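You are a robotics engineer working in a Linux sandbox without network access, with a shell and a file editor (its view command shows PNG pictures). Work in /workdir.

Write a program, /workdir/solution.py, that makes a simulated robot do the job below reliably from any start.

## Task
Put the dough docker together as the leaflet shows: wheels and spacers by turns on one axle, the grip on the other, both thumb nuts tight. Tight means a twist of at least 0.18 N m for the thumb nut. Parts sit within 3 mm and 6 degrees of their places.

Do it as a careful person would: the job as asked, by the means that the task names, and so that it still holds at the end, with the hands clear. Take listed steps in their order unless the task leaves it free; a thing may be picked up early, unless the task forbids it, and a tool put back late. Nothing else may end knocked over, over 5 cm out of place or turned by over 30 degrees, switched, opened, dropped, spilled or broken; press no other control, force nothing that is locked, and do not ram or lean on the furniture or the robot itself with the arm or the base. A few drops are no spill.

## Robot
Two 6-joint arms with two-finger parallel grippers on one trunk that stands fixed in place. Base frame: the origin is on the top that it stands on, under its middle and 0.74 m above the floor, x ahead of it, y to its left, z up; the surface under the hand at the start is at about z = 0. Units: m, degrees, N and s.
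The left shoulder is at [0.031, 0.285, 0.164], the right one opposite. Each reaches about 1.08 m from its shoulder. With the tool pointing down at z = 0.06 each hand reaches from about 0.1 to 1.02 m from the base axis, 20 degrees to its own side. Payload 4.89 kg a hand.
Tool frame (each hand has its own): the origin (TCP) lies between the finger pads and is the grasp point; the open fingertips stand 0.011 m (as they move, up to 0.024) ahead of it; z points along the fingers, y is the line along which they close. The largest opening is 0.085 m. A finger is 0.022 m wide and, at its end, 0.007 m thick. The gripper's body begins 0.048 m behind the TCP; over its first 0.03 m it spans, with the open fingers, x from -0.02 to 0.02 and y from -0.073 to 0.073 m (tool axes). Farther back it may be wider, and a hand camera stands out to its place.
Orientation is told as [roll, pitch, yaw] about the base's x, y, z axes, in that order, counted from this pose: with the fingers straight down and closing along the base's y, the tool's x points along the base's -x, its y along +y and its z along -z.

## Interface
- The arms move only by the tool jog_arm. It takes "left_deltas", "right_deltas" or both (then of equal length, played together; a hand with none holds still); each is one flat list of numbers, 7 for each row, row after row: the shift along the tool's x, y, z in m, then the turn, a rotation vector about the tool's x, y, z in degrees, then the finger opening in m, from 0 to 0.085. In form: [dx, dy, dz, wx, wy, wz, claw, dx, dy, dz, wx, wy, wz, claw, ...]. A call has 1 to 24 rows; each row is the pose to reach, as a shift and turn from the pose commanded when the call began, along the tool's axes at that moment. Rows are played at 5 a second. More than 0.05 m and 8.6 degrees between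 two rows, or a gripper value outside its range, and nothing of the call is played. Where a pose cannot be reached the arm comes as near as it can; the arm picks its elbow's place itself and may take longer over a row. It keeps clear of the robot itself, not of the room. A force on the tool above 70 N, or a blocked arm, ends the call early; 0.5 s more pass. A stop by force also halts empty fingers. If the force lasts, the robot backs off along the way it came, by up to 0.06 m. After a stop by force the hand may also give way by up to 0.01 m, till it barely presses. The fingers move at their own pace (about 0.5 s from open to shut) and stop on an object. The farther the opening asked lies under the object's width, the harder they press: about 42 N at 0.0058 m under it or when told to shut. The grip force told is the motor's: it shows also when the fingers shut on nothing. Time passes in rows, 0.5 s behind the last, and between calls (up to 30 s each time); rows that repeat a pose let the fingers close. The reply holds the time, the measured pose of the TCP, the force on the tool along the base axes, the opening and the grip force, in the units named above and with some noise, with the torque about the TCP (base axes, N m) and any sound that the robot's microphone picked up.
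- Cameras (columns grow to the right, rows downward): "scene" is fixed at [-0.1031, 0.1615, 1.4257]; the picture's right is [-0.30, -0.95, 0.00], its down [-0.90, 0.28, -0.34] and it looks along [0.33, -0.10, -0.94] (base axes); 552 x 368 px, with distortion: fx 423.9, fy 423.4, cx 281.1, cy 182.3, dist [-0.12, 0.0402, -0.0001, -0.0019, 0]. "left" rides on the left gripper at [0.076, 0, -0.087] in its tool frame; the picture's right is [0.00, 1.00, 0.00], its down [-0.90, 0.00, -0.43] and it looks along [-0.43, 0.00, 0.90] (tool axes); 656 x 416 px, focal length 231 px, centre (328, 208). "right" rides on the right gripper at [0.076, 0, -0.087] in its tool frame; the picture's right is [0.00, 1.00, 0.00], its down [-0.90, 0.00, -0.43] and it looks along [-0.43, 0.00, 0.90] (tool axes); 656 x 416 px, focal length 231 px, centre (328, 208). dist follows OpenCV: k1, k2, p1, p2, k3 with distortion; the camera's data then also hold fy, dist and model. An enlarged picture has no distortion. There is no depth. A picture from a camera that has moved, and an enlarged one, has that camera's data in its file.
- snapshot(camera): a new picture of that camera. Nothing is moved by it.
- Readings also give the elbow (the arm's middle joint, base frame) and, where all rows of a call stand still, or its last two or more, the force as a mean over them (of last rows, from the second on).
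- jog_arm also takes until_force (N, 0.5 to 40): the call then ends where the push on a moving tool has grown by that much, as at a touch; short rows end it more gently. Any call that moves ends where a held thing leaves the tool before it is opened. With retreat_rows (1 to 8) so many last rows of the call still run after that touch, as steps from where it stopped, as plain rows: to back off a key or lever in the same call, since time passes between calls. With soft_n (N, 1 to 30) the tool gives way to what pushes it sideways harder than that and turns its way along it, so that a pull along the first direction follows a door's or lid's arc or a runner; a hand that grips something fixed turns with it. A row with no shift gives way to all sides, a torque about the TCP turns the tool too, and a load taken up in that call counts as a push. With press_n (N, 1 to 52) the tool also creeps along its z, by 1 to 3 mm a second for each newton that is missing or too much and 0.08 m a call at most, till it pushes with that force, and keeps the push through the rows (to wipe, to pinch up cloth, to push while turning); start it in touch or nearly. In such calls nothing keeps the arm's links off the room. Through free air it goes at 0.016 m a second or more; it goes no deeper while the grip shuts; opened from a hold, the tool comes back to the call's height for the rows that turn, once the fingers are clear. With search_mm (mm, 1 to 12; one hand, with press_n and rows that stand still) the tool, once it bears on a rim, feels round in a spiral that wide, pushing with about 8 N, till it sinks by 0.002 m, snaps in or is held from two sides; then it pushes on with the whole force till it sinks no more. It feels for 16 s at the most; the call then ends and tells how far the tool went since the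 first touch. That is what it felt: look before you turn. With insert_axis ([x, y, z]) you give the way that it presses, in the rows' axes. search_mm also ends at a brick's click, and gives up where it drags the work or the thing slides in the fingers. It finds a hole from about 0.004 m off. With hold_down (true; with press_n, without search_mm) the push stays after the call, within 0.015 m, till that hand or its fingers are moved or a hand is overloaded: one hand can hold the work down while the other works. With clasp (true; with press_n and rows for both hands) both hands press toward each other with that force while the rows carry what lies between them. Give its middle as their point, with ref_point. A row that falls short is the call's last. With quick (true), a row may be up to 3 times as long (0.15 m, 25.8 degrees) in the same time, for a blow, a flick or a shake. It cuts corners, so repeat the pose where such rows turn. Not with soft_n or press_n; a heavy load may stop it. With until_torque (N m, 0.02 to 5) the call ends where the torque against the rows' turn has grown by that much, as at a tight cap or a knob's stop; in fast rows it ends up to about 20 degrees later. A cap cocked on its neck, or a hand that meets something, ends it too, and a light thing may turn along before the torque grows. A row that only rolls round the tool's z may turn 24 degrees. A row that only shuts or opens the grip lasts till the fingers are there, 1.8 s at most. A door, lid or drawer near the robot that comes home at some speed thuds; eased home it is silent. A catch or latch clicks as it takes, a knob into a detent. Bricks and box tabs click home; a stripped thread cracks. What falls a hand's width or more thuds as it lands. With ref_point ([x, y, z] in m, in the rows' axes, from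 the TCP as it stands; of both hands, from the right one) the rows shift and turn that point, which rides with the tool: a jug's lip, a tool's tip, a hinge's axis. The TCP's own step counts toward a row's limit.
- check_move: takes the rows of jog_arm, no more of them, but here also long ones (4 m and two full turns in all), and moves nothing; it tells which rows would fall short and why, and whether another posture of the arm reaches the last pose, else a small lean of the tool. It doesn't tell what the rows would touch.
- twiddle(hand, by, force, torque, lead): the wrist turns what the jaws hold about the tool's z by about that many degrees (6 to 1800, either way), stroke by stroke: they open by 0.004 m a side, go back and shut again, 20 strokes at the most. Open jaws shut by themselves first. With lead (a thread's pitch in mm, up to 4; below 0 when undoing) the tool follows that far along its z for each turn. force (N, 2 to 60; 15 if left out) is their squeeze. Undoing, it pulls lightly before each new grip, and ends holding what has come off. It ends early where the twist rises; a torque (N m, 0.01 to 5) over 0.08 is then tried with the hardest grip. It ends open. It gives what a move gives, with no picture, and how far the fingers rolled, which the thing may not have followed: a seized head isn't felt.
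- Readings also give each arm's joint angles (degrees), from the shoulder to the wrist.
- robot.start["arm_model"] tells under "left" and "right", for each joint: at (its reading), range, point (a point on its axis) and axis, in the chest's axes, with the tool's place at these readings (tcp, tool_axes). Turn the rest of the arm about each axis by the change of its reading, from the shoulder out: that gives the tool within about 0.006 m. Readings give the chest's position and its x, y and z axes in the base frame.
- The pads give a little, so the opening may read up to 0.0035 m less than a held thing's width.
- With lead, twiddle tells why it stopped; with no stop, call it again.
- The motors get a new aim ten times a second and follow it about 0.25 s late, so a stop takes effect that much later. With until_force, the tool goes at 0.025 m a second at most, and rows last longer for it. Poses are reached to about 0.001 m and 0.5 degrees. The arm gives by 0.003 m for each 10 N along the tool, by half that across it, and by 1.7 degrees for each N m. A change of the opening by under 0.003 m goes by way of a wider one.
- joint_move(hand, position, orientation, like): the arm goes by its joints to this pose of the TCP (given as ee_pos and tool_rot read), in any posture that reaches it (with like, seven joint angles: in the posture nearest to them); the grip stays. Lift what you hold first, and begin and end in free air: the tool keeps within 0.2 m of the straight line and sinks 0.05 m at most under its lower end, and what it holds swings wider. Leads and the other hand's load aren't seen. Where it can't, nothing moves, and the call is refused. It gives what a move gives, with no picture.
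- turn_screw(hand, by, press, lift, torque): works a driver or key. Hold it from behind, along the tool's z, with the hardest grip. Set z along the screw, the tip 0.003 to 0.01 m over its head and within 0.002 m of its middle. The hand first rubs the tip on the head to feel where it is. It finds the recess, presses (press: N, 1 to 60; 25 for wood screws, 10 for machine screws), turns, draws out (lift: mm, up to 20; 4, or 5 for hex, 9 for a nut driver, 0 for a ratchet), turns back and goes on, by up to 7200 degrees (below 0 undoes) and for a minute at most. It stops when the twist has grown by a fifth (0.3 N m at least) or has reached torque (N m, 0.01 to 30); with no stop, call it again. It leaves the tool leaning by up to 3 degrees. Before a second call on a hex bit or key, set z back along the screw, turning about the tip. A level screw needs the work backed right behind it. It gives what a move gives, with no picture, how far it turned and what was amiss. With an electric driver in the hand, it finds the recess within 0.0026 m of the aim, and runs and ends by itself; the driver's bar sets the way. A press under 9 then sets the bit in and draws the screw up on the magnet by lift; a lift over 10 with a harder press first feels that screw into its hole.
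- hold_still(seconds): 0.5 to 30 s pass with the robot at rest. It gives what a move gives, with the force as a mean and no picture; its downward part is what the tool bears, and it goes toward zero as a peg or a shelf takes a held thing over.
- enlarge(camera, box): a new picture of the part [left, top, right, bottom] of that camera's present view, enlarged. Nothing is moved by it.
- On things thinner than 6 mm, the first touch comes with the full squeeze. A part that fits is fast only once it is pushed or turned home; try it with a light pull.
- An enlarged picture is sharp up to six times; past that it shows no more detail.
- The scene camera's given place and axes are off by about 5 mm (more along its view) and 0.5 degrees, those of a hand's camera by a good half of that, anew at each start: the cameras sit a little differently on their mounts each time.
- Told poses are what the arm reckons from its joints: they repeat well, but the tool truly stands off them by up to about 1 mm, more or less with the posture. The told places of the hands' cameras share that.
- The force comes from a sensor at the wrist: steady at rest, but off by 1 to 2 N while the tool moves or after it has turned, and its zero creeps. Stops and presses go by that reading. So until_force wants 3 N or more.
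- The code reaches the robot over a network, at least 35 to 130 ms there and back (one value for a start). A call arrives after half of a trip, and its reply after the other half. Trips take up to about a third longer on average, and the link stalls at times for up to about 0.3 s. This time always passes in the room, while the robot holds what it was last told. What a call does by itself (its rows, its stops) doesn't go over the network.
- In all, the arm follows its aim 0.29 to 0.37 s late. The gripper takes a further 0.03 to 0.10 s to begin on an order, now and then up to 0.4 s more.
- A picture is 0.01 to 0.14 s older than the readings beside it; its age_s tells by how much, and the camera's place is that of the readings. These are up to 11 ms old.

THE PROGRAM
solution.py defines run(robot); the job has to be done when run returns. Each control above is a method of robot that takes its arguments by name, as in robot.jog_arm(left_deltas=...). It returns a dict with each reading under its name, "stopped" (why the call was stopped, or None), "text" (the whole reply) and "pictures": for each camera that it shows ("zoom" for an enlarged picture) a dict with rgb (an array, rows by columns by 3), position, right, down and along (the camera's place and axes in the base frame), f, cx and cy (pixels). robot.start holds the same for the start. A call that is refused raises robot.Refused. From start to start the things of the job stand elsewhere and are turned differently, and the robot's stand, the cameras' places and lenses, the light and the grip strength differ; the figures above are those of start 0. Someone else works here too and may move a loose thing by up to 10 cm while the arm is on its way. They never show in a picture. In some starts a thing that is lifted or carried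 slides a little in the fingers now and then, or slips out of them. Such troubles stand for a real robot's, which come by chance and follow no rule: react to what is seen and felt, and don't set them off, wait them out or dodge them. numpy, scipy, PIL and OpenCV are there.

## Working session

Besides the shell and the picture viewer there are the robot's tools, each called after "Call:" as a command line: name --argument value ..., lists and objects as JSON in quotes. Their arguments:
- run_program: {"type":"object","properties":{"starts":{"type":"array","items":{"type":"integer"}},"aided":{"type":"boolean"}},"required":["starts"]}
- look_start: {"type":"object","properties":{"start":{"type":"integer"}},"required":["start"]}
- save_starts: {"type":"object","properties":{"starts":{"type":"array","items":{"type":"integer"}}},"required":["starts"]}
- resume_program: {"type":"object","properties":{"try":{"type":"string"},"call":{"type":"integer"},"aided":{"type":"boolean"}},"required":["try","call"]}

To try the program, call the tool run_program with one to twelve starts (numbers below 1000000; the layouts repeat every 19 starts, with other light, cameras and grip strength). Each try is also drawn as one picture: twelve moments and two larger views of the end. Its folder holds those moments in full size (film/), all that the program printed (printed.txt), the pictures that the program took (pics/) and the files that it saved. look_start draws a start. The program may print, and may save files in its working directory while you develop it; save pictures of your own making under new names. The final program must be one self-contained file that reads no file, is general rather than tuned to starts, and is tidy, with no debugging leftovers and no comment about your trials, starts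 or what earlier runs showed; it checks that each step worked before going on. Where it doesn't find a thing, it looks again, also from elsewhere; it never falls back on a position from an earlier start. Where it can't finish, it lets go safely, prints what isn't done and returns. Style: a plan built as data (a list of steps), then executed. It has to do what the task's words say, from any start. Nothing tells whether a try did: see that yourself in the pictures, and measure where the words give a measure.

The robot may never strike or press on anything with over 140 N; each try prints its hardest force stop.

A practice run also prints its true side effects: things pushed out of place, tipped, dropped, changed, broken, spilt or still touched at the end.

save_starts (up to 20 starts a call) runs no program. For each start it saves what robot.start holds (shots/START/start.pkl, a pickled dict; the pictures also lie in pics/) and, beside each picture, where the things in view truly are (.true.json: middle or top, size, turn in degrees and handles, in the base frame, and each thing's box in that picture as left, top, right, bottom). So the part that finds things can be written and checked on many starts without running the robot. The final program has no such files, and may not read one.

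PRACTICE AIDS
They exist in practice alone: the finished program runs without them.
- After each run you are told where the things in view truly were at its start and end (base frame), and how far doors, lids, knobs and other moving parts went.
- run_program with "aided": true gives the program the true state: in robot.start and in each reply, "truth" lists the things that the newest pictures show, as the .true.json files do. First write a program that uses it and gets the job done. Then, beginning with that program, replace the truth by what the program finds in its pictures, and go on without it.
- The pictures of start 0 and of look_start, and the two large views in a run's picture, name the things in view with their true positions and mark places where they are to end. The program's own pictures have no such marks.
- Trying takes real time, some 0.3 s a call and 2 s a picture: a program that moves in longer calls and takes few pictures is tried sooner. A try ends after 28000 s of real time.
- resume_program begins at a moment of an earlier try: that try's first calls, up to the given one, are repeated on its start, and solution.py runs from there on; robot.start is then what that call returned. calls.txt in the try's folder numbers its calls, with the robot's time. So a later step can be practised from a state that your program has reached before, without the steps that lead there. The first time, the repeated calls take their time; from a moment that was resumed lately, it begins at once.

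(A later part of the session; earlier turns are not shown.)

View /workdir/tmp/m1.png

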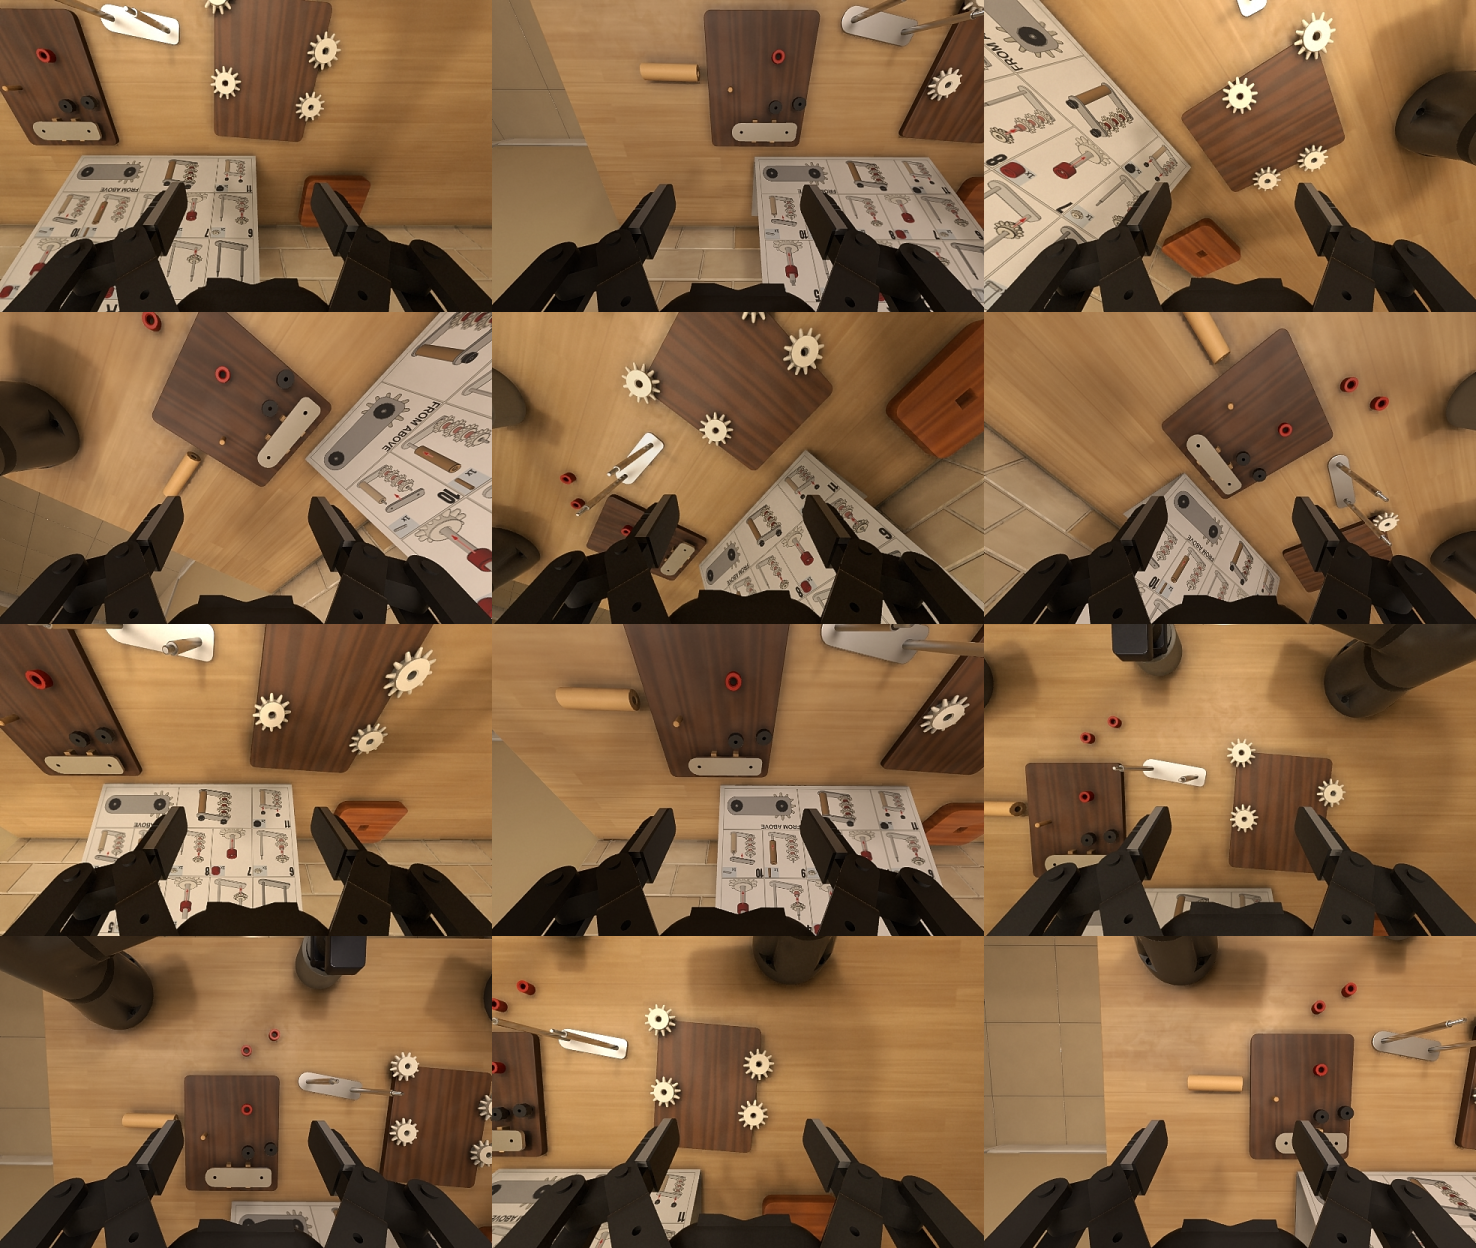

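```bash
cd /workdir; ls; wc -l src/*; cat mk.sh; cat src/a_kin.py src/b_solids.py src/c_shapes.py
```

```text
base.py
cal0.py
cal1.py
chk.py
dv.py
exp1.py
exp2.py
exp3.py
exp4.py
exp5.py
exp_head.py
lg.py
mk.sh
mont.py
pics
rect.py
runs
shots
show.py
solution.py
src
start0
t1.py
t2.py
t3.py
t4.py
t5.py
t6.py
t7.py
t8.py
t_kin.py
t_post.py
tab.py
tmp
  147 src/a_kin.py
  151 src/b_solids.py
  160 src/c_shapes.py
  155 src/d_view.py
   53 src/e_calibrate.py
  231 src/f_find.py
  107 src/g_arms.py
  275 src/h_plan.py
  100 src/i_scene.py
  433 src/j_job.py
   44 src/k_run.py
  122 src/x_dev.py
 1978 total
#!/bin/bash
# mk.sh [final] | mk.sh dev [RUNDIR DONE] [STEPS]
cd /workdir
if [ "$1" = final ]; then cat src/[a-w]_*.py > solution.py; else
cat src/[a-x]_*.py > solution.py
if [ -n "$2" ] && [ "$2" != - ]; then python3 - "$2" "$3" >> solution.py <<'P'
import sys,pickle,zlib,base64
st=pickle.load(open(sys.argv[1]+'/dev.pkl','rb'))['states'][int(sys.argv[2])]
print('RESUME =',repr(base64.b64encode(zlib.compress(pickle.dumps(st))).decode())); print('resume at call',st['call'],file=sys.stderr)
P
fi
[ -n "$4" ] && echo "STEPS = $4" >> solution.py
fi
python3 -c "import ast;ast.parse(open('solution.py').read())" && wc -l solution.py
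import copy
import heapq
import itertools
from dataclasses import dataclass, field, replace
from functools import cache, cached_property

import cv2
import numpy as np
from scipy import fft, ndimage
from scipy.optimize import least_squares
from scipy.spatial.distance import cdist
from scipy.spatial.transform import Rotation as Rot

MM = 0.001
HANDS = ("left", "right")
OTHER = {"left": "right", "right": "left"}
SIDE = {"left": 1.0, "right": -1.0}
UP = np.array([0.0, 0.0, 1.0])
DOWN = np.diag([-1.0, 1.0, -1.0])  # the tool's axes with the fingers straight down


class Setback(Exception):
    """A step did not go as planned; it may be tried again."""


# ---------------------------------------------------------------- geometry

def unit(v):
    return v / np.maximum(np.linalg.norm(v, axis=-1, keepdims=True), 1e-12)


def turn(axis, degrees):
    return Rot.from_rotvec(np.asarray(axis) * np.radians(degrees)).as_matrix()


def heading(degrees):
    return np.array([np.cos(np.radians(degrees)), np.sin(np.radians(degrees)), 0.0])


def bearing(v):
    return float(np.degrees(np.arctan2(v[1], v[0])))


def angle(a, b):
    return float(np.degrees(np.arccos(np.clip(unit(a) @ unit(b), -1, 1))))


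def wrap(degrees, period=360.0):
    return (degrees + period / 2) % period - period / 2


def swing(a, b):
    """The smallest rotation that takes direction a to direction b."""
    return turn(unit(np.cross(a, b)), angle(a, b))


def at_height(p, z):
    return np.array([p[0], p[1], z])


def tool_down(yaw, lean=0.0):
    """Fingers down, the camera behind them as seen along yaw; lean > 0 lifts the camera."""
    return turn(UP, yaw) @ turn([0, 1, 0], lean) @ DOWN


@dataclass
class Pose:
    p: np.ndarray
    R: np.ndarray

    def __matmul__(self, other):
        return Pose(self.p + self.R @ other.p, self.R @ other.R)

    def inverse(self):
        return Pose(-self.R.T @ self.p, self.R.T)

    def out(self, points):
        return self.p + np.asarray(points) @ self.R.T

    def into(self, points):
        return (np.asarray(points) - self.p) @ self.R

    def shifted(self, by):
        return Pose(self.p + by, self.R)

    def toward(self, other, share):
        spin = Rot.from_matrix(self.R.T @ other.R).as_rotvec()
        return Pose(self.p + share * (other.p - self.p), self.R @ Rot.from_rotvec(share * spin).as_matrix())

    def gap(self, other):
        """Distance and angle to another pose."""
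        return np.linalg.norm(other.p - self.p), np.degrees(Rot.from_matrix(self.R.T @ other.R).magnitude())


# ---------------------------------------------------------------- the arms

ARM_BASE = {hand: np.array([0.06, 0.42 * SIDE[hand], 0.164]) for hand in HANDS}
UPPER_ARM, FOREARM, WRIST_SIDE, WRIST_LINK, WRIST_TO_TCP = 0.425, 0.392, 0.134, 0.1, 0.242
JOINT_LOW = np.array([-165, -90, 12, -60, 20, -168])
JOINT_HIGH = np.array([165, 105, 161, 268, 160, 168])
CAMERA_MOUNT = Pose(np.array([0.0762, 0, -0.087]), Rot.from_euler("zxy", [90, 0, -25.46], degrees=True).as_matrix())


def arm_plane(hand, base_angle):
    """The directions ahead and inward of an arm at this angle of its first joint."""
    return heading(-SIDE[hand] * base_angle), heading(-SIDE[hand] * (base_angle + 90))


def arm_points(hand, q):
    """Elbow, wrist joints and the tool's pose for six joint angles."""
    ahead, inward = arm_plane(hand, q[0])
    slope = np.radians([q[1], q[1] + q[2], q[1] + q[2] + 90 - q[3]])
    upper, fore, link = np.outer(np.sin(slope), ahead) + np.outer(np.cos(slope), UP)
    elbow = ARM_BASE[hand] + UPPER_ARM * upper
    wrist = elbow + FOREARM * fore
    centre = wrist + WRIST_SIDE * inward + WRIST_LINK * link
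    bend, roll = np.radians(q[4]), np.radians(q[5])
    z = np.cos(bend) * inward + np.sin(bend) * SIDE[hand] * np.cross(link, inward)
    x = -np.cos(roll) * link + np.sin(roll) * SIDE[hand] * np.cross(z, link)
    return elbow, wrist, centre, Pose(centre + WRIST_TO_TCP * z, np.column_stack([x, np.cross(z, x), z]))


def forward(hand, q):
    return arm_points(hand, q)[3]


def joints_for(hand, pose, slack=0.0):
    """Joint angles for a pose of the tool (elbow up), or None where it is out of range."""
    x, z = pose.R[:, 0], pose.R[:, 2]
    centre = pose.p - WRIST_TO_TCP * z - ARM_BASE[hand]
    radius = np.hypot(*centre[:2])
    if radius < WRIST_SIDE + 0.015:
        return None
    base_angle = wrap(-SIDE[hand] * bearing(centre) - np.degrees(np.arcsin(WRIST_SIDE / radius)))
    ahead, inward = arm_plane(hand, base_angle)
    link = SIDE[hand] * unit(np.cross(inward, z))
    wrist = centre - WRIST_LINK * link
    u, v = wrist @ ahead, wrist[2]
    cosine = (u * u + v * v - UPPER_ARM ** 2 - FOREARM ** 2) / (2 * UPPER_ARM * FOREARM)
    if abs(cosine) > 1:
        return None
    elbow = np.arccos(cosine)
    shoulder = np.arctan2(u, v) - np.arctan2(FOREARM * np.sin(elbow), UPPER_ARM + FOREARM * np.cos(elbow))
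    pitch = shoulder + elbow + np.arctan2(link[2], link @ ahead)
    roll = np.arctan2(SIDE[hand] * x @ np.cross(z, link), -x @ link)
    q = np.r_[base_angle, np.degrees([shoulder, elbow, pitch, np.arccos(z @ inward), roll])]
    return q if np.all(q >= JOINT_LOW - slack) and np.all(q <= JOINT_HIGH + slack) else None


# ---------------------------------------------------------------- solids, for clearance and for what hides what

SKIN = 0.0007  # a solid hides nothing that lies less deep in it than this


def slab(start, step, low, high):
    """The stretch of the rays start + t * step, 0 < t < 1, that lies between two bounds."""
    step = np.where(np.abs(step) < 1e-9, 1e-9, step)
    a, b = (low - start) / step, (high - start) / step
    return np.maximum(np.minimum(a, b), 0), np.minimum(np.maximum(a, b), 1)


def outside(excess):
    """Signed distance from the amounts by which a point exceeds a solid's bounds."""
    return np.linalg.norm(np.maximum(excess, 0), axis=-1) + np.minimum(excess.max(axis=-1), 0)


@dataclass
class Box:
    pose: Pose
    low: tuple
    high: tuple

    @cached_property
    def ball(self):
        return self.pose.out(np.add(self.low, self.high) / 2), np.linalg.norm(np.subtract(self.high, self.low)) / 2

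    def distance(self, points):
        local = self.pose.into(points)
        return outside(np.maximum(self.low - local, local - self.high))

    def hides(self, points, eye):
        start = self.pose.into(points)
        enter, leave = slab(start, self.pose.into(eye) - start, np.add(self.low, SKIN), np.subtract(self.high, SKIN))
        return enter.max(axis=-1) < leave.min(axis=-1)


@dataclass
class Cylinder:
    pose: Pose
    radius: float
    low: float
    high: float

    @cached_property
    def ball(self):
        return self.pose.out((self.low + self.high) / 2 * UP), np.hypot(self.radius, (self.high - self.low) / 2)

    def distance(self, points):
        local = self.pose.into(points)
        along = np.maximum(self.low - local[..., 2], local[..., 2] - self.high)
        return outside(np.stack([np.hypot(local[..., 0], local[..., 1]) - self.radius, along], axis=-1))

    def hides(self, points, eye):
        start = self.pose.into(points)
        step = self.pose.into(eye) - start
        enter, leave = slab(start[..., 2], step[..., 2], self.low + SKIN, self.high - SKIN)
        start, step = start[..., :2], step[..., :2]
        nearest = np.clip(-(start * step).sum(-1) / np.maximum((step * step).sum(-1), 1e-12), enter, leave)
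        return (enter < leave) & (np.linalg.norm(start + nearest[..., None] * step, axis=-1) < self.radius - SKIN)


def upright(p, yaw=0.0):
    return Pose(np.array(p, float), turn(UP, yaw))


ORIGIN = upright([0, 0, 0])
TABLE = Box(ORIGIN, (-2, -2, -0.1), (2, 2, 0))
CAMERA_POST = [
    Cylinder(ORIGIN, 0.053, 0, 0.06),
    Box(ORIGIN, (-0.13, -0.028, 0.06), (0.071, 0.028, 0.107)),
    Cylinder(Pose(np.array([-0.005, 0, 0.1]), turn([0, 1, 0], -8)), 0.03, 0, 1.0),
]


def fingertip(opening):
    """How far the fingertips stand ahead of the TCP; they move on an arc."""
    link = 0.057
    return 0.024 - link * (1 - np.sqrt(1 - (opening / 2 / link - 0.1) ** 2))


def finger_boxes(tool, opening):
    """The gripper as its own camera sees it, with a small margin."""
    inner, tip = opening / 2 - 0.0015, fingertip(opening) + 0.0015
    boxes = [Box(tool, (-0.021, -0.075, -0.11), (0.021, 0.075, -0.051))]
    for x, y0, y1, z0, z1 in ((0.0125, inner, inner + 0.01, tip - 0.04, tip),
                              (0.0125, inner + 0.005, inner + 0.018, tip - 0.04, tip - 0.003),
                              (0.02, inner, 0.075, -0.06, tip - 0.036),
                              (0.02, min(inner, 0.008), 0.075, -0.06, -0.03)):
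        boxes += [Box(tool, (-x, y0, z0), (x, y1, z1)), Box(tool, (-x, -y1, z0), (x, -y0, z1))]
    return boxes


@cache
def finger_balls(opening):
    """Balls (x, y, z, radius) in the tool's axes that fill the two finger ends."""
    inner, tip = opening / 2, fingertip(opening)
    rows = [(x, inner + y, tip - z, 0.0035) for x in (-0.0075, 0, 0.0075)
            for y, z in ((0.0035, 0.0035), (0.0105, 0.009), (0.0035, 0.014), (0.011, 0.02), (0.0035, 0.028))]
    rows += [(x, inner + y, tip - 0.001, 0.001) for x in (-0.01, 0.01) for y in (0.001, 0.006)]
    return np.array([(x, s * y, z, r) for x, y, z, r in rows for s in (-1, 1)])


@cache
def hand_balls(opening):
    """Balls in the tool's axes that fill the hand behind the finger ends, with its camera."""
    inner, tip = opening / 2, fingertip(opening)
    pairs = [(0, inner + 0.014, tip - 0.046, 0.016), (0, inner / 2 + 0.037, -0.047, 0.016),
             (0, 0.051, -0.072, 0.019), (0, 0.02, -0.069, 0.022), (0, 0.025, -0.097, 0.022),
             (0.082, 0.008, -0.102, 0.022)]
    singles = [(0, 0, -0.125, 0.04), (-0.038, 0, -0.095, 0.02), (-0.038, 0, -0.115, 0.02), (0.052, 0, -0.118, 0.014),
               (0, 0, -0.165, 0.045), (0, 0, -0.21, 0.045), (0, 0, -0.258, 0.046)]
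    return np.array([(x, s * y, z, r) for x, y, z, r in pairs for s in (-1, 1)] + singles)


def placed(pose, balls):
    return np.column_stack([pose.out(balls[:, :3]), balls[:, 3]])


def arm_balls(hand, q):
    """Balls that fill the arm: its foot with the upper arm, and the links from the elbow to the wrist."""
    elbow, wrist, centre, _ = arm_points(hand, q)
    base, (ahead, inward) = ARM_BASE[hand], arm_plane(hand, q[0])

    def row(a, b, count, radius):
        return np.column_stack([np.linspace(a, b, count), np.full(count, radius)])

    bend, cap = wrist + WRIST_SIDE * inward, base + 0.187 * inward - 0.036 * UP
    near = [row(at_height(base, 0.03), base, 3, 0.07), row(base + 0.07 * inward, base + 0.14 * inward, 2, 0.07),
            row(base + 0.138 * inward, elbow + 0.138 * inward, 9, 0.054),
            row(cap - 0.025 * ahead, cap + 0.025 * ahead, 3, 0.03)]
    far = [row(elbow, elbow + 0.14 * inward, 3, 0.068), row(elbow, wrist, 9, 0.046),
           row(wrist - 0.01 * inward, bend, 4, 0.048), row(bend - 0.15 * (centre - bend), centre, 3, 0.048)]
    return np.vstack(near), np.vstack(far)


def whole_arm(hand, q):
    return np.vstack([*arm_balls(hand, q), placed(forward(hand, q), np.vstack([hand_balls(0.085), finger_balls(0.085)]))])


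def gap_to_solids(balls, solids, most=0.03):
    """The least distance between balls and solids, up to most."""
    centres, radii = (np.array(column) for column in zip(*(solid.ball for solid in solids)))
    near = cdist(centres, balls[:, :3]) - radii[:, None] - balls[:, 3] < most
    return min([most] + [(solids[k].distance(balls[near[k], :3]) - balls[near[k], 3]).min() for k in np.flatnonzero(near.any(axis=1))])


def gap_to_balls(a, b):
    return (cdist(a[:, :3], b[:, :3]) - a[:, None, 3] - b[None, :, 3]).min()


# ---------------------------------------------------------------- the things and their edges

def rim(corners, z, facing=1, hole=False, count=48):
    """Samples of a closed, level edge: place, tangent and the normals of the two faces that meet there."""
    corners = np.vstack([corners, corners[:1]])
    run = np.r_[0, np.cumsum(np.linalg.norm(np.diff(corners, axis=0), axis=1))]
    stations = (np.arange(count) + 0.5) / count * run[-1]
    places = np.column_stack([np.interp(stations, run, corners[:, 0]), np.interp(stations, run, corners[:, 1]), np.full(count, z)])
    tangents = np.column_stack([unit(np.diff(corners, axis=0))[np.searchsorted(run, stations) - 1], np.zeros(count)])
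    face = np.tile(facing * UP, (count, 1))
    return np.stack([places, tangents, face, face if hole else np.cross(tangents, UP)], axis=1)


def arc(radius, x=0.0, y=0.0, start=0, end=360, sides=72):
    return np.array([radius * heading(a)[:2] + [x, y] for a in np.linspace(start, end, sides + 1)[:sides + (end - start < 360)]])


def straight(start, end, count):
    """Samples of a straight edge that faces the hand's camera."""
    return np.array([[place, unit(np.subtract(end, start)), -UP, -UP] for place in np.linspace(start, end, count)])


def both_ends(corners, z, **options):
    return [rim(corners, facing * z, facing, **options) for facing in (1, -1)]


def tube(start, end, radius, end_radius=None, count=6):
    """Samples of a round bar or cone: place on its axis, direction, radius and taper."""
    start, end = np.array(start, float), np.array(end, float)
    growth = 0.0 if end_radius is None else end_radius - radius
    share = (np.arange(count)[:, None] + 0.5) / count
    return np.column_stack([start + share * (end - start), np.tile(unit(end - start), (count, 1)), radius + share * growth,
                            np.full(count, growth / np.linalg.norm(end - start))])


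@dataclass(eq=False)
class Shape:
    name: str
    size: float  # radius of a ball round it
    height: float
    rims: list
    tubes: list
    solids: list
    fringe: list = field(default_factory=list)  # solids that are in the way of others, but hide none of its own edges
    width: float = 0.0  # between the fingers
    period: float = 0.0  # the turn about its axis after which it looks the same; 0 if it is round
    stands: bool = False  # flat on the table, with its origin there


@dataclass(eq=False)
class Thing:
    shape: Shape
    pose: Pose

    @property
    def axis(self):
        return self.pose.R[:, 2]

    def solids(self):
        return [replace(solid, pose=self.pose @ solid.pose) for solid in self.shape.solids + self.shape.fringe]

    def edges(self, eye):
        """Places and tangents of the edges that show from a point."""
        eye = self.pose.into(eye)
        rims = np.vstack(self.shape.rims)
        rims = rims[np.einsum("nij,nj->ni", rims[:, 2:], unit(eye - rims[:, 0])).max(axis=1) > 0.08]
        places, tangents = [rims[:, 0]], [rims[:, 1]]
        if self.shape.tubes:
            tubes = np.vstack(self.shape.tubes)
            tubes = tubes[np.linalg.norm(np.cross(unit(eye - tubes[:, :3]), tubes[:, 3:6]), axis=1) > 0.25]
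            centre, along, radius, taper = np.split(tubes, [3, 6, 7], axis=1)
            across = np.cross(along, eye - centre)
            sine = radius / np.linalg.norm(across, axis=1, keepdims=True)
            for side in (-1, 1):
                normal = sine * np.cross(unit(across), along) + side * np.sqrt(np.abs(1 - sine ** 2)) * unit(across)
                places.append(centre + radius * normal)
                tangents.append(along + taper * normal)
        places, tangents = np.vstack(places), np.vstack(tangents)
        shown = ~hidden(places, eye, self.shape.solids)
        return self.pose.out(places[shown]), tangents[shown] @ self.pose.R.T


def hidden(points, eye, solids):
    """Which of the points lie behind one of the solids."""
    behind = np.zeros(len(points), bool)
    if len(points):
        points = points + 0.002 * unit(eye - points)
        middle = points.mean(axis=0)
        spread, sight = np.linalg.norm(points - middle, axis=1).max(), eye - middle
        for solid in solids:
            centre, radius = solid.ball
            nearest = middle + np.clip((centre - middle) @ sight / (sight @ sight), 0, 1) * sight - centre
            if nearest @ nearest < (radius + spread) ** 2:
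                behind |= solid.hides(points, eye)
    return behind


def bore(half):
    """The rims of the chamfered hole in a part that slides on an axle."""
    return both_ends(arc(6.85 * MM), half, hole=True, count=16) + both_ends(arc(5.3 * MM), half - 1.5 * MM, hole=True, count=24)


def side_outline(half):
    """The outline of the frame's base and of the side plate: square at the wheels, round at the grip."""
    corners = [arc(half - 10 * MM, -58 * MM, y * MM, start, start + 90, 6) for y, start in ((10, 90), (-10, 180))]
    return np.vstack([arc(half, AXLE_X, 0, -90, 90, 12), *corners])


AXLE_X, BASE_TOP, SHOULDER, STUD_TOP, BOARD_TOP = 48 * MM, 5 * MM, 109 * MM, 125 * MM, 12 * MM
AXLES = {"wheel axle": np.array([-AXLE_X, 0, 0]), "grip axle": np.array([AXLE_X, 0, 0])}
BOARD_OUTLINE = np.vstack([arc(15 * MM, x * 85 * MM, y * 110 * MM, 90 * k, 90 * k + 90, 6)
                           for k, (x, y) in enumerate([(1, 1), (-1, 1), (-1, -1), (1, -1)])])
SPIKES = [heading(30 * k) for k in range(12)]

WHEEL = Shape(
    "wheel", 30 * MM, 16 * MM, width=57 * MM, period=30,
    rims=both_ends(arc(18.95 * MM), 7.4 * MM) + bore(8 * MM) + [np.array([[29.6 * MM * way, np.cross(UP, way), UP, -UP] for way in SPIKES])],
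    tubes=[tube(20 * MM * way, 28 * MM * way, 3.3 * MM, 1.95 * MM, 3) for way in SPIKES],
    solids=[Cylinder(ORIGIN, 19 * MM, -8 * MM, 8 * MM)], fringe=[Cylinder(ORIGIN, 29.5 * MM, -2.5 * MM, 2.5 * MM)])
SPACER = Shape(
    "spacer", 13 * MM, 13 * MM, width=21.4 * MM,
    rims=both_ends(arc(10.8 * MM), 6.3 * MM) + bore(6.5 * MM), tubes=[tube(-6 * MM * UP, 6 * MM * UP, 10.9 * MM)],
    solids=[Cylinder(ORIGIN, 11 * MM, -6.5 * MM, 6.5 * MM)])
GRIP = Shape(
    "grip", 54 * MM, 103 * MM, width=29 * MM,
    rims=both_ends(arc(14.85 * MM), 51.25 * MM, count=36) + bore(51.5 * MM), tubes=[tube(-50 * MM * UP, 50 * MM * UP, 14.95 * MM, count=24)],
    solids=[Cylinder(ORIGIN, 15 * MM, -51.5 * MM, 51.5 * MM)])
NUT = Shape(
    "nut", 16 * MM, 16 * MM, width=26.4 * MM, period=30,
    rims=[rim(arc(13.25 * MM, sides=12), 7.8 * MM), rim(arc(13.45 * MM, sides=12), -1.3 * MM, -1),
          rim(arc(7.6 * MM), -8 * MM, -1, count=24), *both_ends(arc(3.25 * MM), 8 * MM, hole=True, count=20)],
    tubes=[tube(-0.5 * MM * UP, 7 * MM * UP, 13.3 * MM, count=4)],
    solids=[Cylinder(ORIGIN, 13.6 * MM, -1.5 * MM, 8 * MM), Cylinder(ORIGIN, 7.7 * MM, -8 * MM, 0)])
PLATE = Shape(
    "side plate", 70 * MM, 5 * MM, width=40 * MM, period=360,
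    rims=[rim(side_outline(20.1 * MM), 2.4 * MM, count=120)]
    + [rim(arc(3.2 * MM, x), 2.3 * MM, hole=True, count=16) for x in (-AXLE_X, AXLE_X)],
    tubes=[], solids=[Box(ORIGIN, (-68 * MM, -20 * MM, -2.5 * MM), (68 * MM, 20 * MM, 2.5 * MM))])
FRAME = Shape(
    "frame", 70 * MM, STUD_TOP, period=360, stands=True,
    rims=[rim(side_outline(19.7 * MM), 4.8 * MM, count=120)]
    + [rim(arc(radius, foot[0]), z, count=count) for foot in AXLES.values()
       for radius, z, count in ((5 * MM, SHOULDER - MM, 20), (2 * MM, STUD_TOP, 12))],
    tubes=[tube(foot + low * UP, foot + high * UP, radius, count=count) for foot in AXLES.values()
           for low, high, radius, count in ((BASE_TOP, SHOULDER - MM, 5 * MM, 12), (SHOULDER, STUD_TOP - MM, 3 * MM, 4))],
    solids=[Box(ORIGIN, (-68 * MM, -20 * MM, 0), (68 * MM, 20 * MM, BASE_TOP))]
    + [Cylinder(upright(foot), radius, 0, top) for foot in AXLES.values() for radius, top in ((5 * MM, SHOULDER), (3 * MM, STUD_TOP))])
BOARD = Shape(
    "board", 160 * MM, BOARD_TOP, period=180, stands=True, rims=[rim(BOARD_OUTLINE, BOARD_TOP, count=160)], tubes=[],
    solids=[Box(ORIGIN, (-100 * MM, -125 * MM, 0), (100 * MM, 125 * MM, BOARD_TOP))])
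PEG_BOARD = replace(  # the board that has a peg, and two rails for the side plate
    BOARD, period=360, fringe=[Cylinder(upright([55 * MM, 0, 0]), 5.5 * MM, 0, 37 * MM)]
    + [Box(upright([x * MM, 85 * MM, 0]), (-5 * MM, -27 * MM, 0), (5 * MM, 27 * MM, 24 * MM)) for x in (-35, 5)])
OPEN_FINGERS = Shape(
    "fingers", 60 * MM, 0, tubes=[], solids=[],
    rims=[straight(np.multiply(start, [MM, side * MM, MM]), np.multiply(end, [MM, side * MM, MM]), count) for side in (-1, 1)
          for start, end, count in (((5, 42.6, 10.44), (-6, 42.6, 10.44), 12), ((-10.7, 42.6, 5), (-10.7, 42.6, -25), 16),
                                    ((9.7, 44, 9.0), (9.7, 49, 9.0), 12))])
```

```bash
cd /workdir; cat src/d_view.py src/e_calibrate.py
```

```text
# ---------------------------------------------------------------- pictures, and fitting a thing's edges to them

def lookup(image, pixels):
    """The image's values at an array of pixel places."""
    rows = pixels.reshape(len(pixels), -1, 2).astype(np.float32)
    values = cv2.remap(image, rows, None, cv2.INTER_LINEAR, borderMode=cv2.BORDER_CONSTANT)
    return values.reshape(pixels.shape[:-1] + image.shape[2:])


def slopes(shades, blur=1.0):
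    """The slope of each colour channel along the columns and along the rows."""
    smooth = cv2.GaussianBlur(shades, (0, 0), blur)
    return [cv2.Sobel(smooth, cv2.CV_32F, *order, scale=1 / 8) for order in ((1, 0), (0, 1))]


def edge_field(du, dv, floor):
    """Per pixel, the doubled angle of the edge's normal as a vector, near 1 long on a clear edge."""
    uu, vv, uv = (du * du).sum(-1), (dv * dv).sum(-1), (du * dv).sum(-1)
    return np.stack([uu - vv, 2 * uv], axis=-1) / (uu + vv + floor ** 2)[..., None]


def doubled(normals):
    return np.stack([normals[:, 0] ** 2 - normals[:, 1] ** 2, 2 * normals[:, 0] * normals[:, 1]], axis=-1)


class View:
    """A picture from a hand's camera."""

    def __init__(self, picture, tool, mount, opening):
        self.rgb, self.focus = picture["rgb"], picture["f"]
        self.centre = np.array([picture["cx"], picture["cy"]]) - 0.5
        self.tool, self.mount, self.opening, self.screens = tool, mount, opening, finger_boxes(tool, opening)
        self.shades = np.log(self.rgb.astype(np.float32) + 20)
        self.shades -= 0.6 * self.shades.mean(axis=2, keepdims=True)  # colour tells more than brightness
        self.du, self.dv = slopes(self.shades)
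        self.floor = 2.5 * float(np.median(np.sqrt((self.du ** 2 + self.dv ** 2).sum(-1)))) + 0.001
        self.field = edge_field(self.du, self.dv, self.floor)

    @property
    def camera(self):
        return self.tool @ self.mount

    def at_hand(self):
        """The same picture, told in the tool's axes."""
        view = copy.copy(self)
        view.tool, view.screens = ORIGIN, finger_boxes(ORIGIN, self.opening)
        return view

    def project(self, points):
        local = self.camera.into(points)
        return self.centre + self.focus * local[..., :2] / np.maximum(local[..., 2:], 1e-3)

    def rays(self, pixels):
        return unit(np.column_stack([(pixels - self.centre) / self.focus, np.ones(len(pixels))]) @ self.camera.R.T)

    def grain(self, point):
        """The size of a pixel at a point."""
        return max(self.camera.into(point)[2], 0.02) / self.focus

    def sees(self, points, solids=()):
        pixels = self.project(points)
        seen = np.all((pixels > 2) & (pixels < np.array(self.rgb.shape[1::-1]) - 3), axis=-1)
        seen[seen] = ~hidden(points[seen], self.camera.p, [*self.screens, *solids])
        return seen

    def outline(self, thing, solids=()):
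        """Places, pixels and pixel normals of a thing's edges, as far as they are in sight."""
        places, tangents = thing.edges(self.camera.p)
        seen = self.sees(places, solids)
        pixels = self.project(places[seen])
        along = unit(self.project(places[seen] + 1e-4 * tangents[seen]) - pixels)
        return places[seen], pixels, along[:, ::-1] * [1, -1]

    def nearest_edges(self, pixels, normals, reach):
        """How far along each normal the likeliest edge lies, in pixels, and how clear it is."""
        steps = np.linspace(-reach, reach, 2 * int(np.ceil(reach)) + 3)
        probes = pixels[:, None] + steps[:, None] * normals[:, None]
        du, dv = lookup(self.du, probes), lookup(self.dv, probes)
        nu, nv = normals.T[:, :, None, None]
        across, along = np.linalg.norm(du * nu + dv * nv, axis=-1), np.linalg.norm(du * nv - dv * nu, axis=-1)
        before, middle, after = across[:, :-2], across[:, 1:-1], across[:, 2:]
        clear = np.maximum(across - 1.5 * along, 0)[:, 1:-1] * ((middle >= before) & (middle > after))
        offsets = steps[1:-1] + (steps[1] - steps[0]) * (before - after) / np.minimum(2 * (before + after - 2 * middle), -1e-9)
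        best = (np.arange(len(pixels)), np.argmax(np.sqrt(clear) * np.exp(-(steps[1:-1] / reach) ** 2), axis=1))
        return np.clip(offsets[best], -reach, reach), clear[best] ** 2 / (clear[best] ** 2 + self.floor ** 2)


def nudged(pose, change):
    """A pose after a shift and a turn about its own origin (radians), both in the base's axes."""
    return Pose(pose.p + change[:3], Rot.from_rotvec(change[3:]).as_matrix() @ pose.R)


def refine(thing, views, solids, leeway, reaches=(2, 1.5, 1, 0.7, 0.5, 0.5)):
    """Draw a thing onto the edges near it. leeway: how far it may shift (m) and turn (degrees) along x, y and z."""
    stiffness = np.diag(1 / np.r_[leeway[:3], np.radians(leeway[3:])] ** 2)
    change = np.zeros(6)
    for reach in reaches:
        now = Thing(thing.shape, nudged(thing.pose, change))
        normal, pull = stiffness.copy(), -stiffness @ change
        for view in views:
            places, pixels, normals = view.outline(now, solids)
            if len(places) < 8:
                continue
            grain, camera = view.grain(now.pose.p), view.camera
            span = max(reach * MM / grain, 1.5 + reach / 2)
            offsets, clear = view.nearest_edges(pixels, normals, span)
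            local = camera.into(places)
            slope = np.column_stack([normals, -(normals * local[:, :2]).sum(1) / local[:, 2]])
            slope = (slope * view.focus / local[:, 2:]) @ camera.R.T
            rows = np.hstack([slope, np.cross(places - now.pose.p, slope)])
            weights = 0.2 * clear / (1 + (offsets / (0.5 * span)) ** 2) / (0.3 ** 2 + (0.15 * MM / grain) ** 2)
            normal += rows.T @ (rows * weights[:, None])
            pull += rows.T @ (offsets * weights)
        change = change + np.linalg.solve(normal, pull)
    return Thing(thing.shape, nudged(thing.pose, change))


def match(thing, views, solids):
    """The share of a thing's edges that the pictures bear out."""
    found = []
    for view in views:
        _, pixels, normals = view.outline(thing, solids)
        if len(pixels):
            allowed = max(0.4 * MM / view.grain(thing.pose.p), 0.8)
            offsets, clear = view.nearest_edges(pixels, normals, 1.5 * allowed + 0.5)
            found.extend(clear * (np.abs(offsets) < allowed))
    return sum(found) / max(len(found), 30)


def shortlist(guesses, shifts, views, solids, blur, keep):
    """The few best of the guessed poses, which share one place, each at the best of the given shifts."""
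    place = guesses[0].pose.p
    scores, counts = np.zeros((len(guesses), len(shifts))), np.zeros(len(guesses))
    for view in views:
        spread = max(blur / view.grain(place), 0.6)
        field = cv2.GaussianBlur(view.field, (0, 0), spread)
        moves = np.clip((view.project(place + shifts) - view.project(place)) / (2 * spread), -40, 40)
        low, high = np.floor(moves.min(axis=0)), np.ceil(moves.max(axis=0))
        offsets = 2 * spread * np.stack(np.meshgrid(*map(np.arange, low, high + 1)), axis=-1)
        for k, guess in enumerate(guesses):
            _, pixels, normals = view.outline(guess, solids)
            thin = slice(None, None, len(pixels) // 80 + 1)
            if len(pixels):
                found = lookup(field, pixels[thin] + offsets[:, :, None])
                scores[k] += lookup(np.tensordot(found, doubled(normals[thin]).astype(np.float32)), moves - low)
                counts[k] += len(pixels[thin])
    order = np.argsort(-scores.max(axis=1) / np.maximum(counts, 20))[:keep]
    return [Thing(guesses[k].shape, guesses[k].pose.shifted(shifts[scores[k].argmax()])) for k in order]


def grid(step, *spans):
    """All shifts up to the spans along x, y and z."""
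    return np.stack(np.meshgrid(*[step * np.arange(-round(span / step), round(span / step) + 1) for span in spans]), axis=-1).reshape(-1, 3)


# ---------------------------------------------------------------- where a camera truly sits on its hand

def crossing(first, first_pixels, second, second_pixels):
    """By how much matching rays of two views miss each other (in pixels), and where they pass."""
    a, b, between = first.rays(first_pixels), second.rays(second_pixels), second.camera.p - first.camera.p
    across = np.cross(a, b)
    sine = np.maximum(np.linalg.norm(across, axis=1), 1e-6)
    distance = (np.cross(between, b) * across).sum(1) / sine ** 2
    miss = across @ between / sine * first.focus / np.maximum(distance, 1e-3)
    return np.where(sine > 0.08, miss, 1e3), first.camera.p + distance[:, None] * a


def matched_features(views):
    sift = cv2.SIFT_create(contrastThreshold=0.012, enable_precise_upscale=True)
    features, pairs = [], []
    for view in views:
        keys, marks = sift.detectAndCompute(cv2.cvtColor(view.rgb, cv2.COLOR_RGB2GRAY), None)
        pixels = np.array([key.pt for key in keys])
        free = view.sees(view.camera.p + 0.3 * view.rays(pixels))
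        features.append((view, pixels[free], marks[free]))
    for (first, a, a_marks), (second, b, b_marks) in itertools.combinations(features, 2):
        kept = [m for m, n in cv2.BFMatcher().knnMatch(a_marks, b_marks, k=2) if m.distance < 0.75 * n.distance]
        a, b = a[[m.queryIdx for m in kept]], b[[m.trainIdx for m in kept]]
        miss, points = crossing(first, a, second, b)
        sound = (np.abs(miss) < 6) & (points[:, 2] > -0.03) & (np.linalg.norm(points - first.camera.p, axis=1) < 0.7)
        pairs.append((first, a[sound], second, b[sound]))
    return pairs


def calibrate(views):
    """Set the views' mount so that their rays meet and the open fingers lie where they belong.

    Returns the mount, with the points in the room where the rays meet."""
    pairs = matched_features(views)

    def misses(change, mount, freedom):
        for view in views:
            view.mount = nudged(ORIGIN, change * freedom) @ mount
        return np.concatenate([crossing(*pair)[0] for pair in pairs] + [0.3 * change])

    def adjust(mount, shift):
        given = (mount, np.repeat([shift, 0.005], 3))
        misses(least_squares(misses, np.zeros(6), args=given, loss="cauchy", f_scale=0.4).x, *given)

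    adjust(CAMERA_MOUNT, 0.003)
    at_hand = [view.at_hand() for view in views]
    for view in at_hand:
        view.screens = []
    fingers = refine(Thing(OPEN_FINGERS, ORIGIN), at_hand, [], (0.005, 0.005, 0.005, 0.01, 0.01, 0.01))
    adjust(fingers.pose.inverse() @ views[0].mount, 0.0)
    return views[0].mount, np.vstack([points[np.abs(miss) < 0.7] for miss, points in (crossing(*pair) for pair in pairs)])
```

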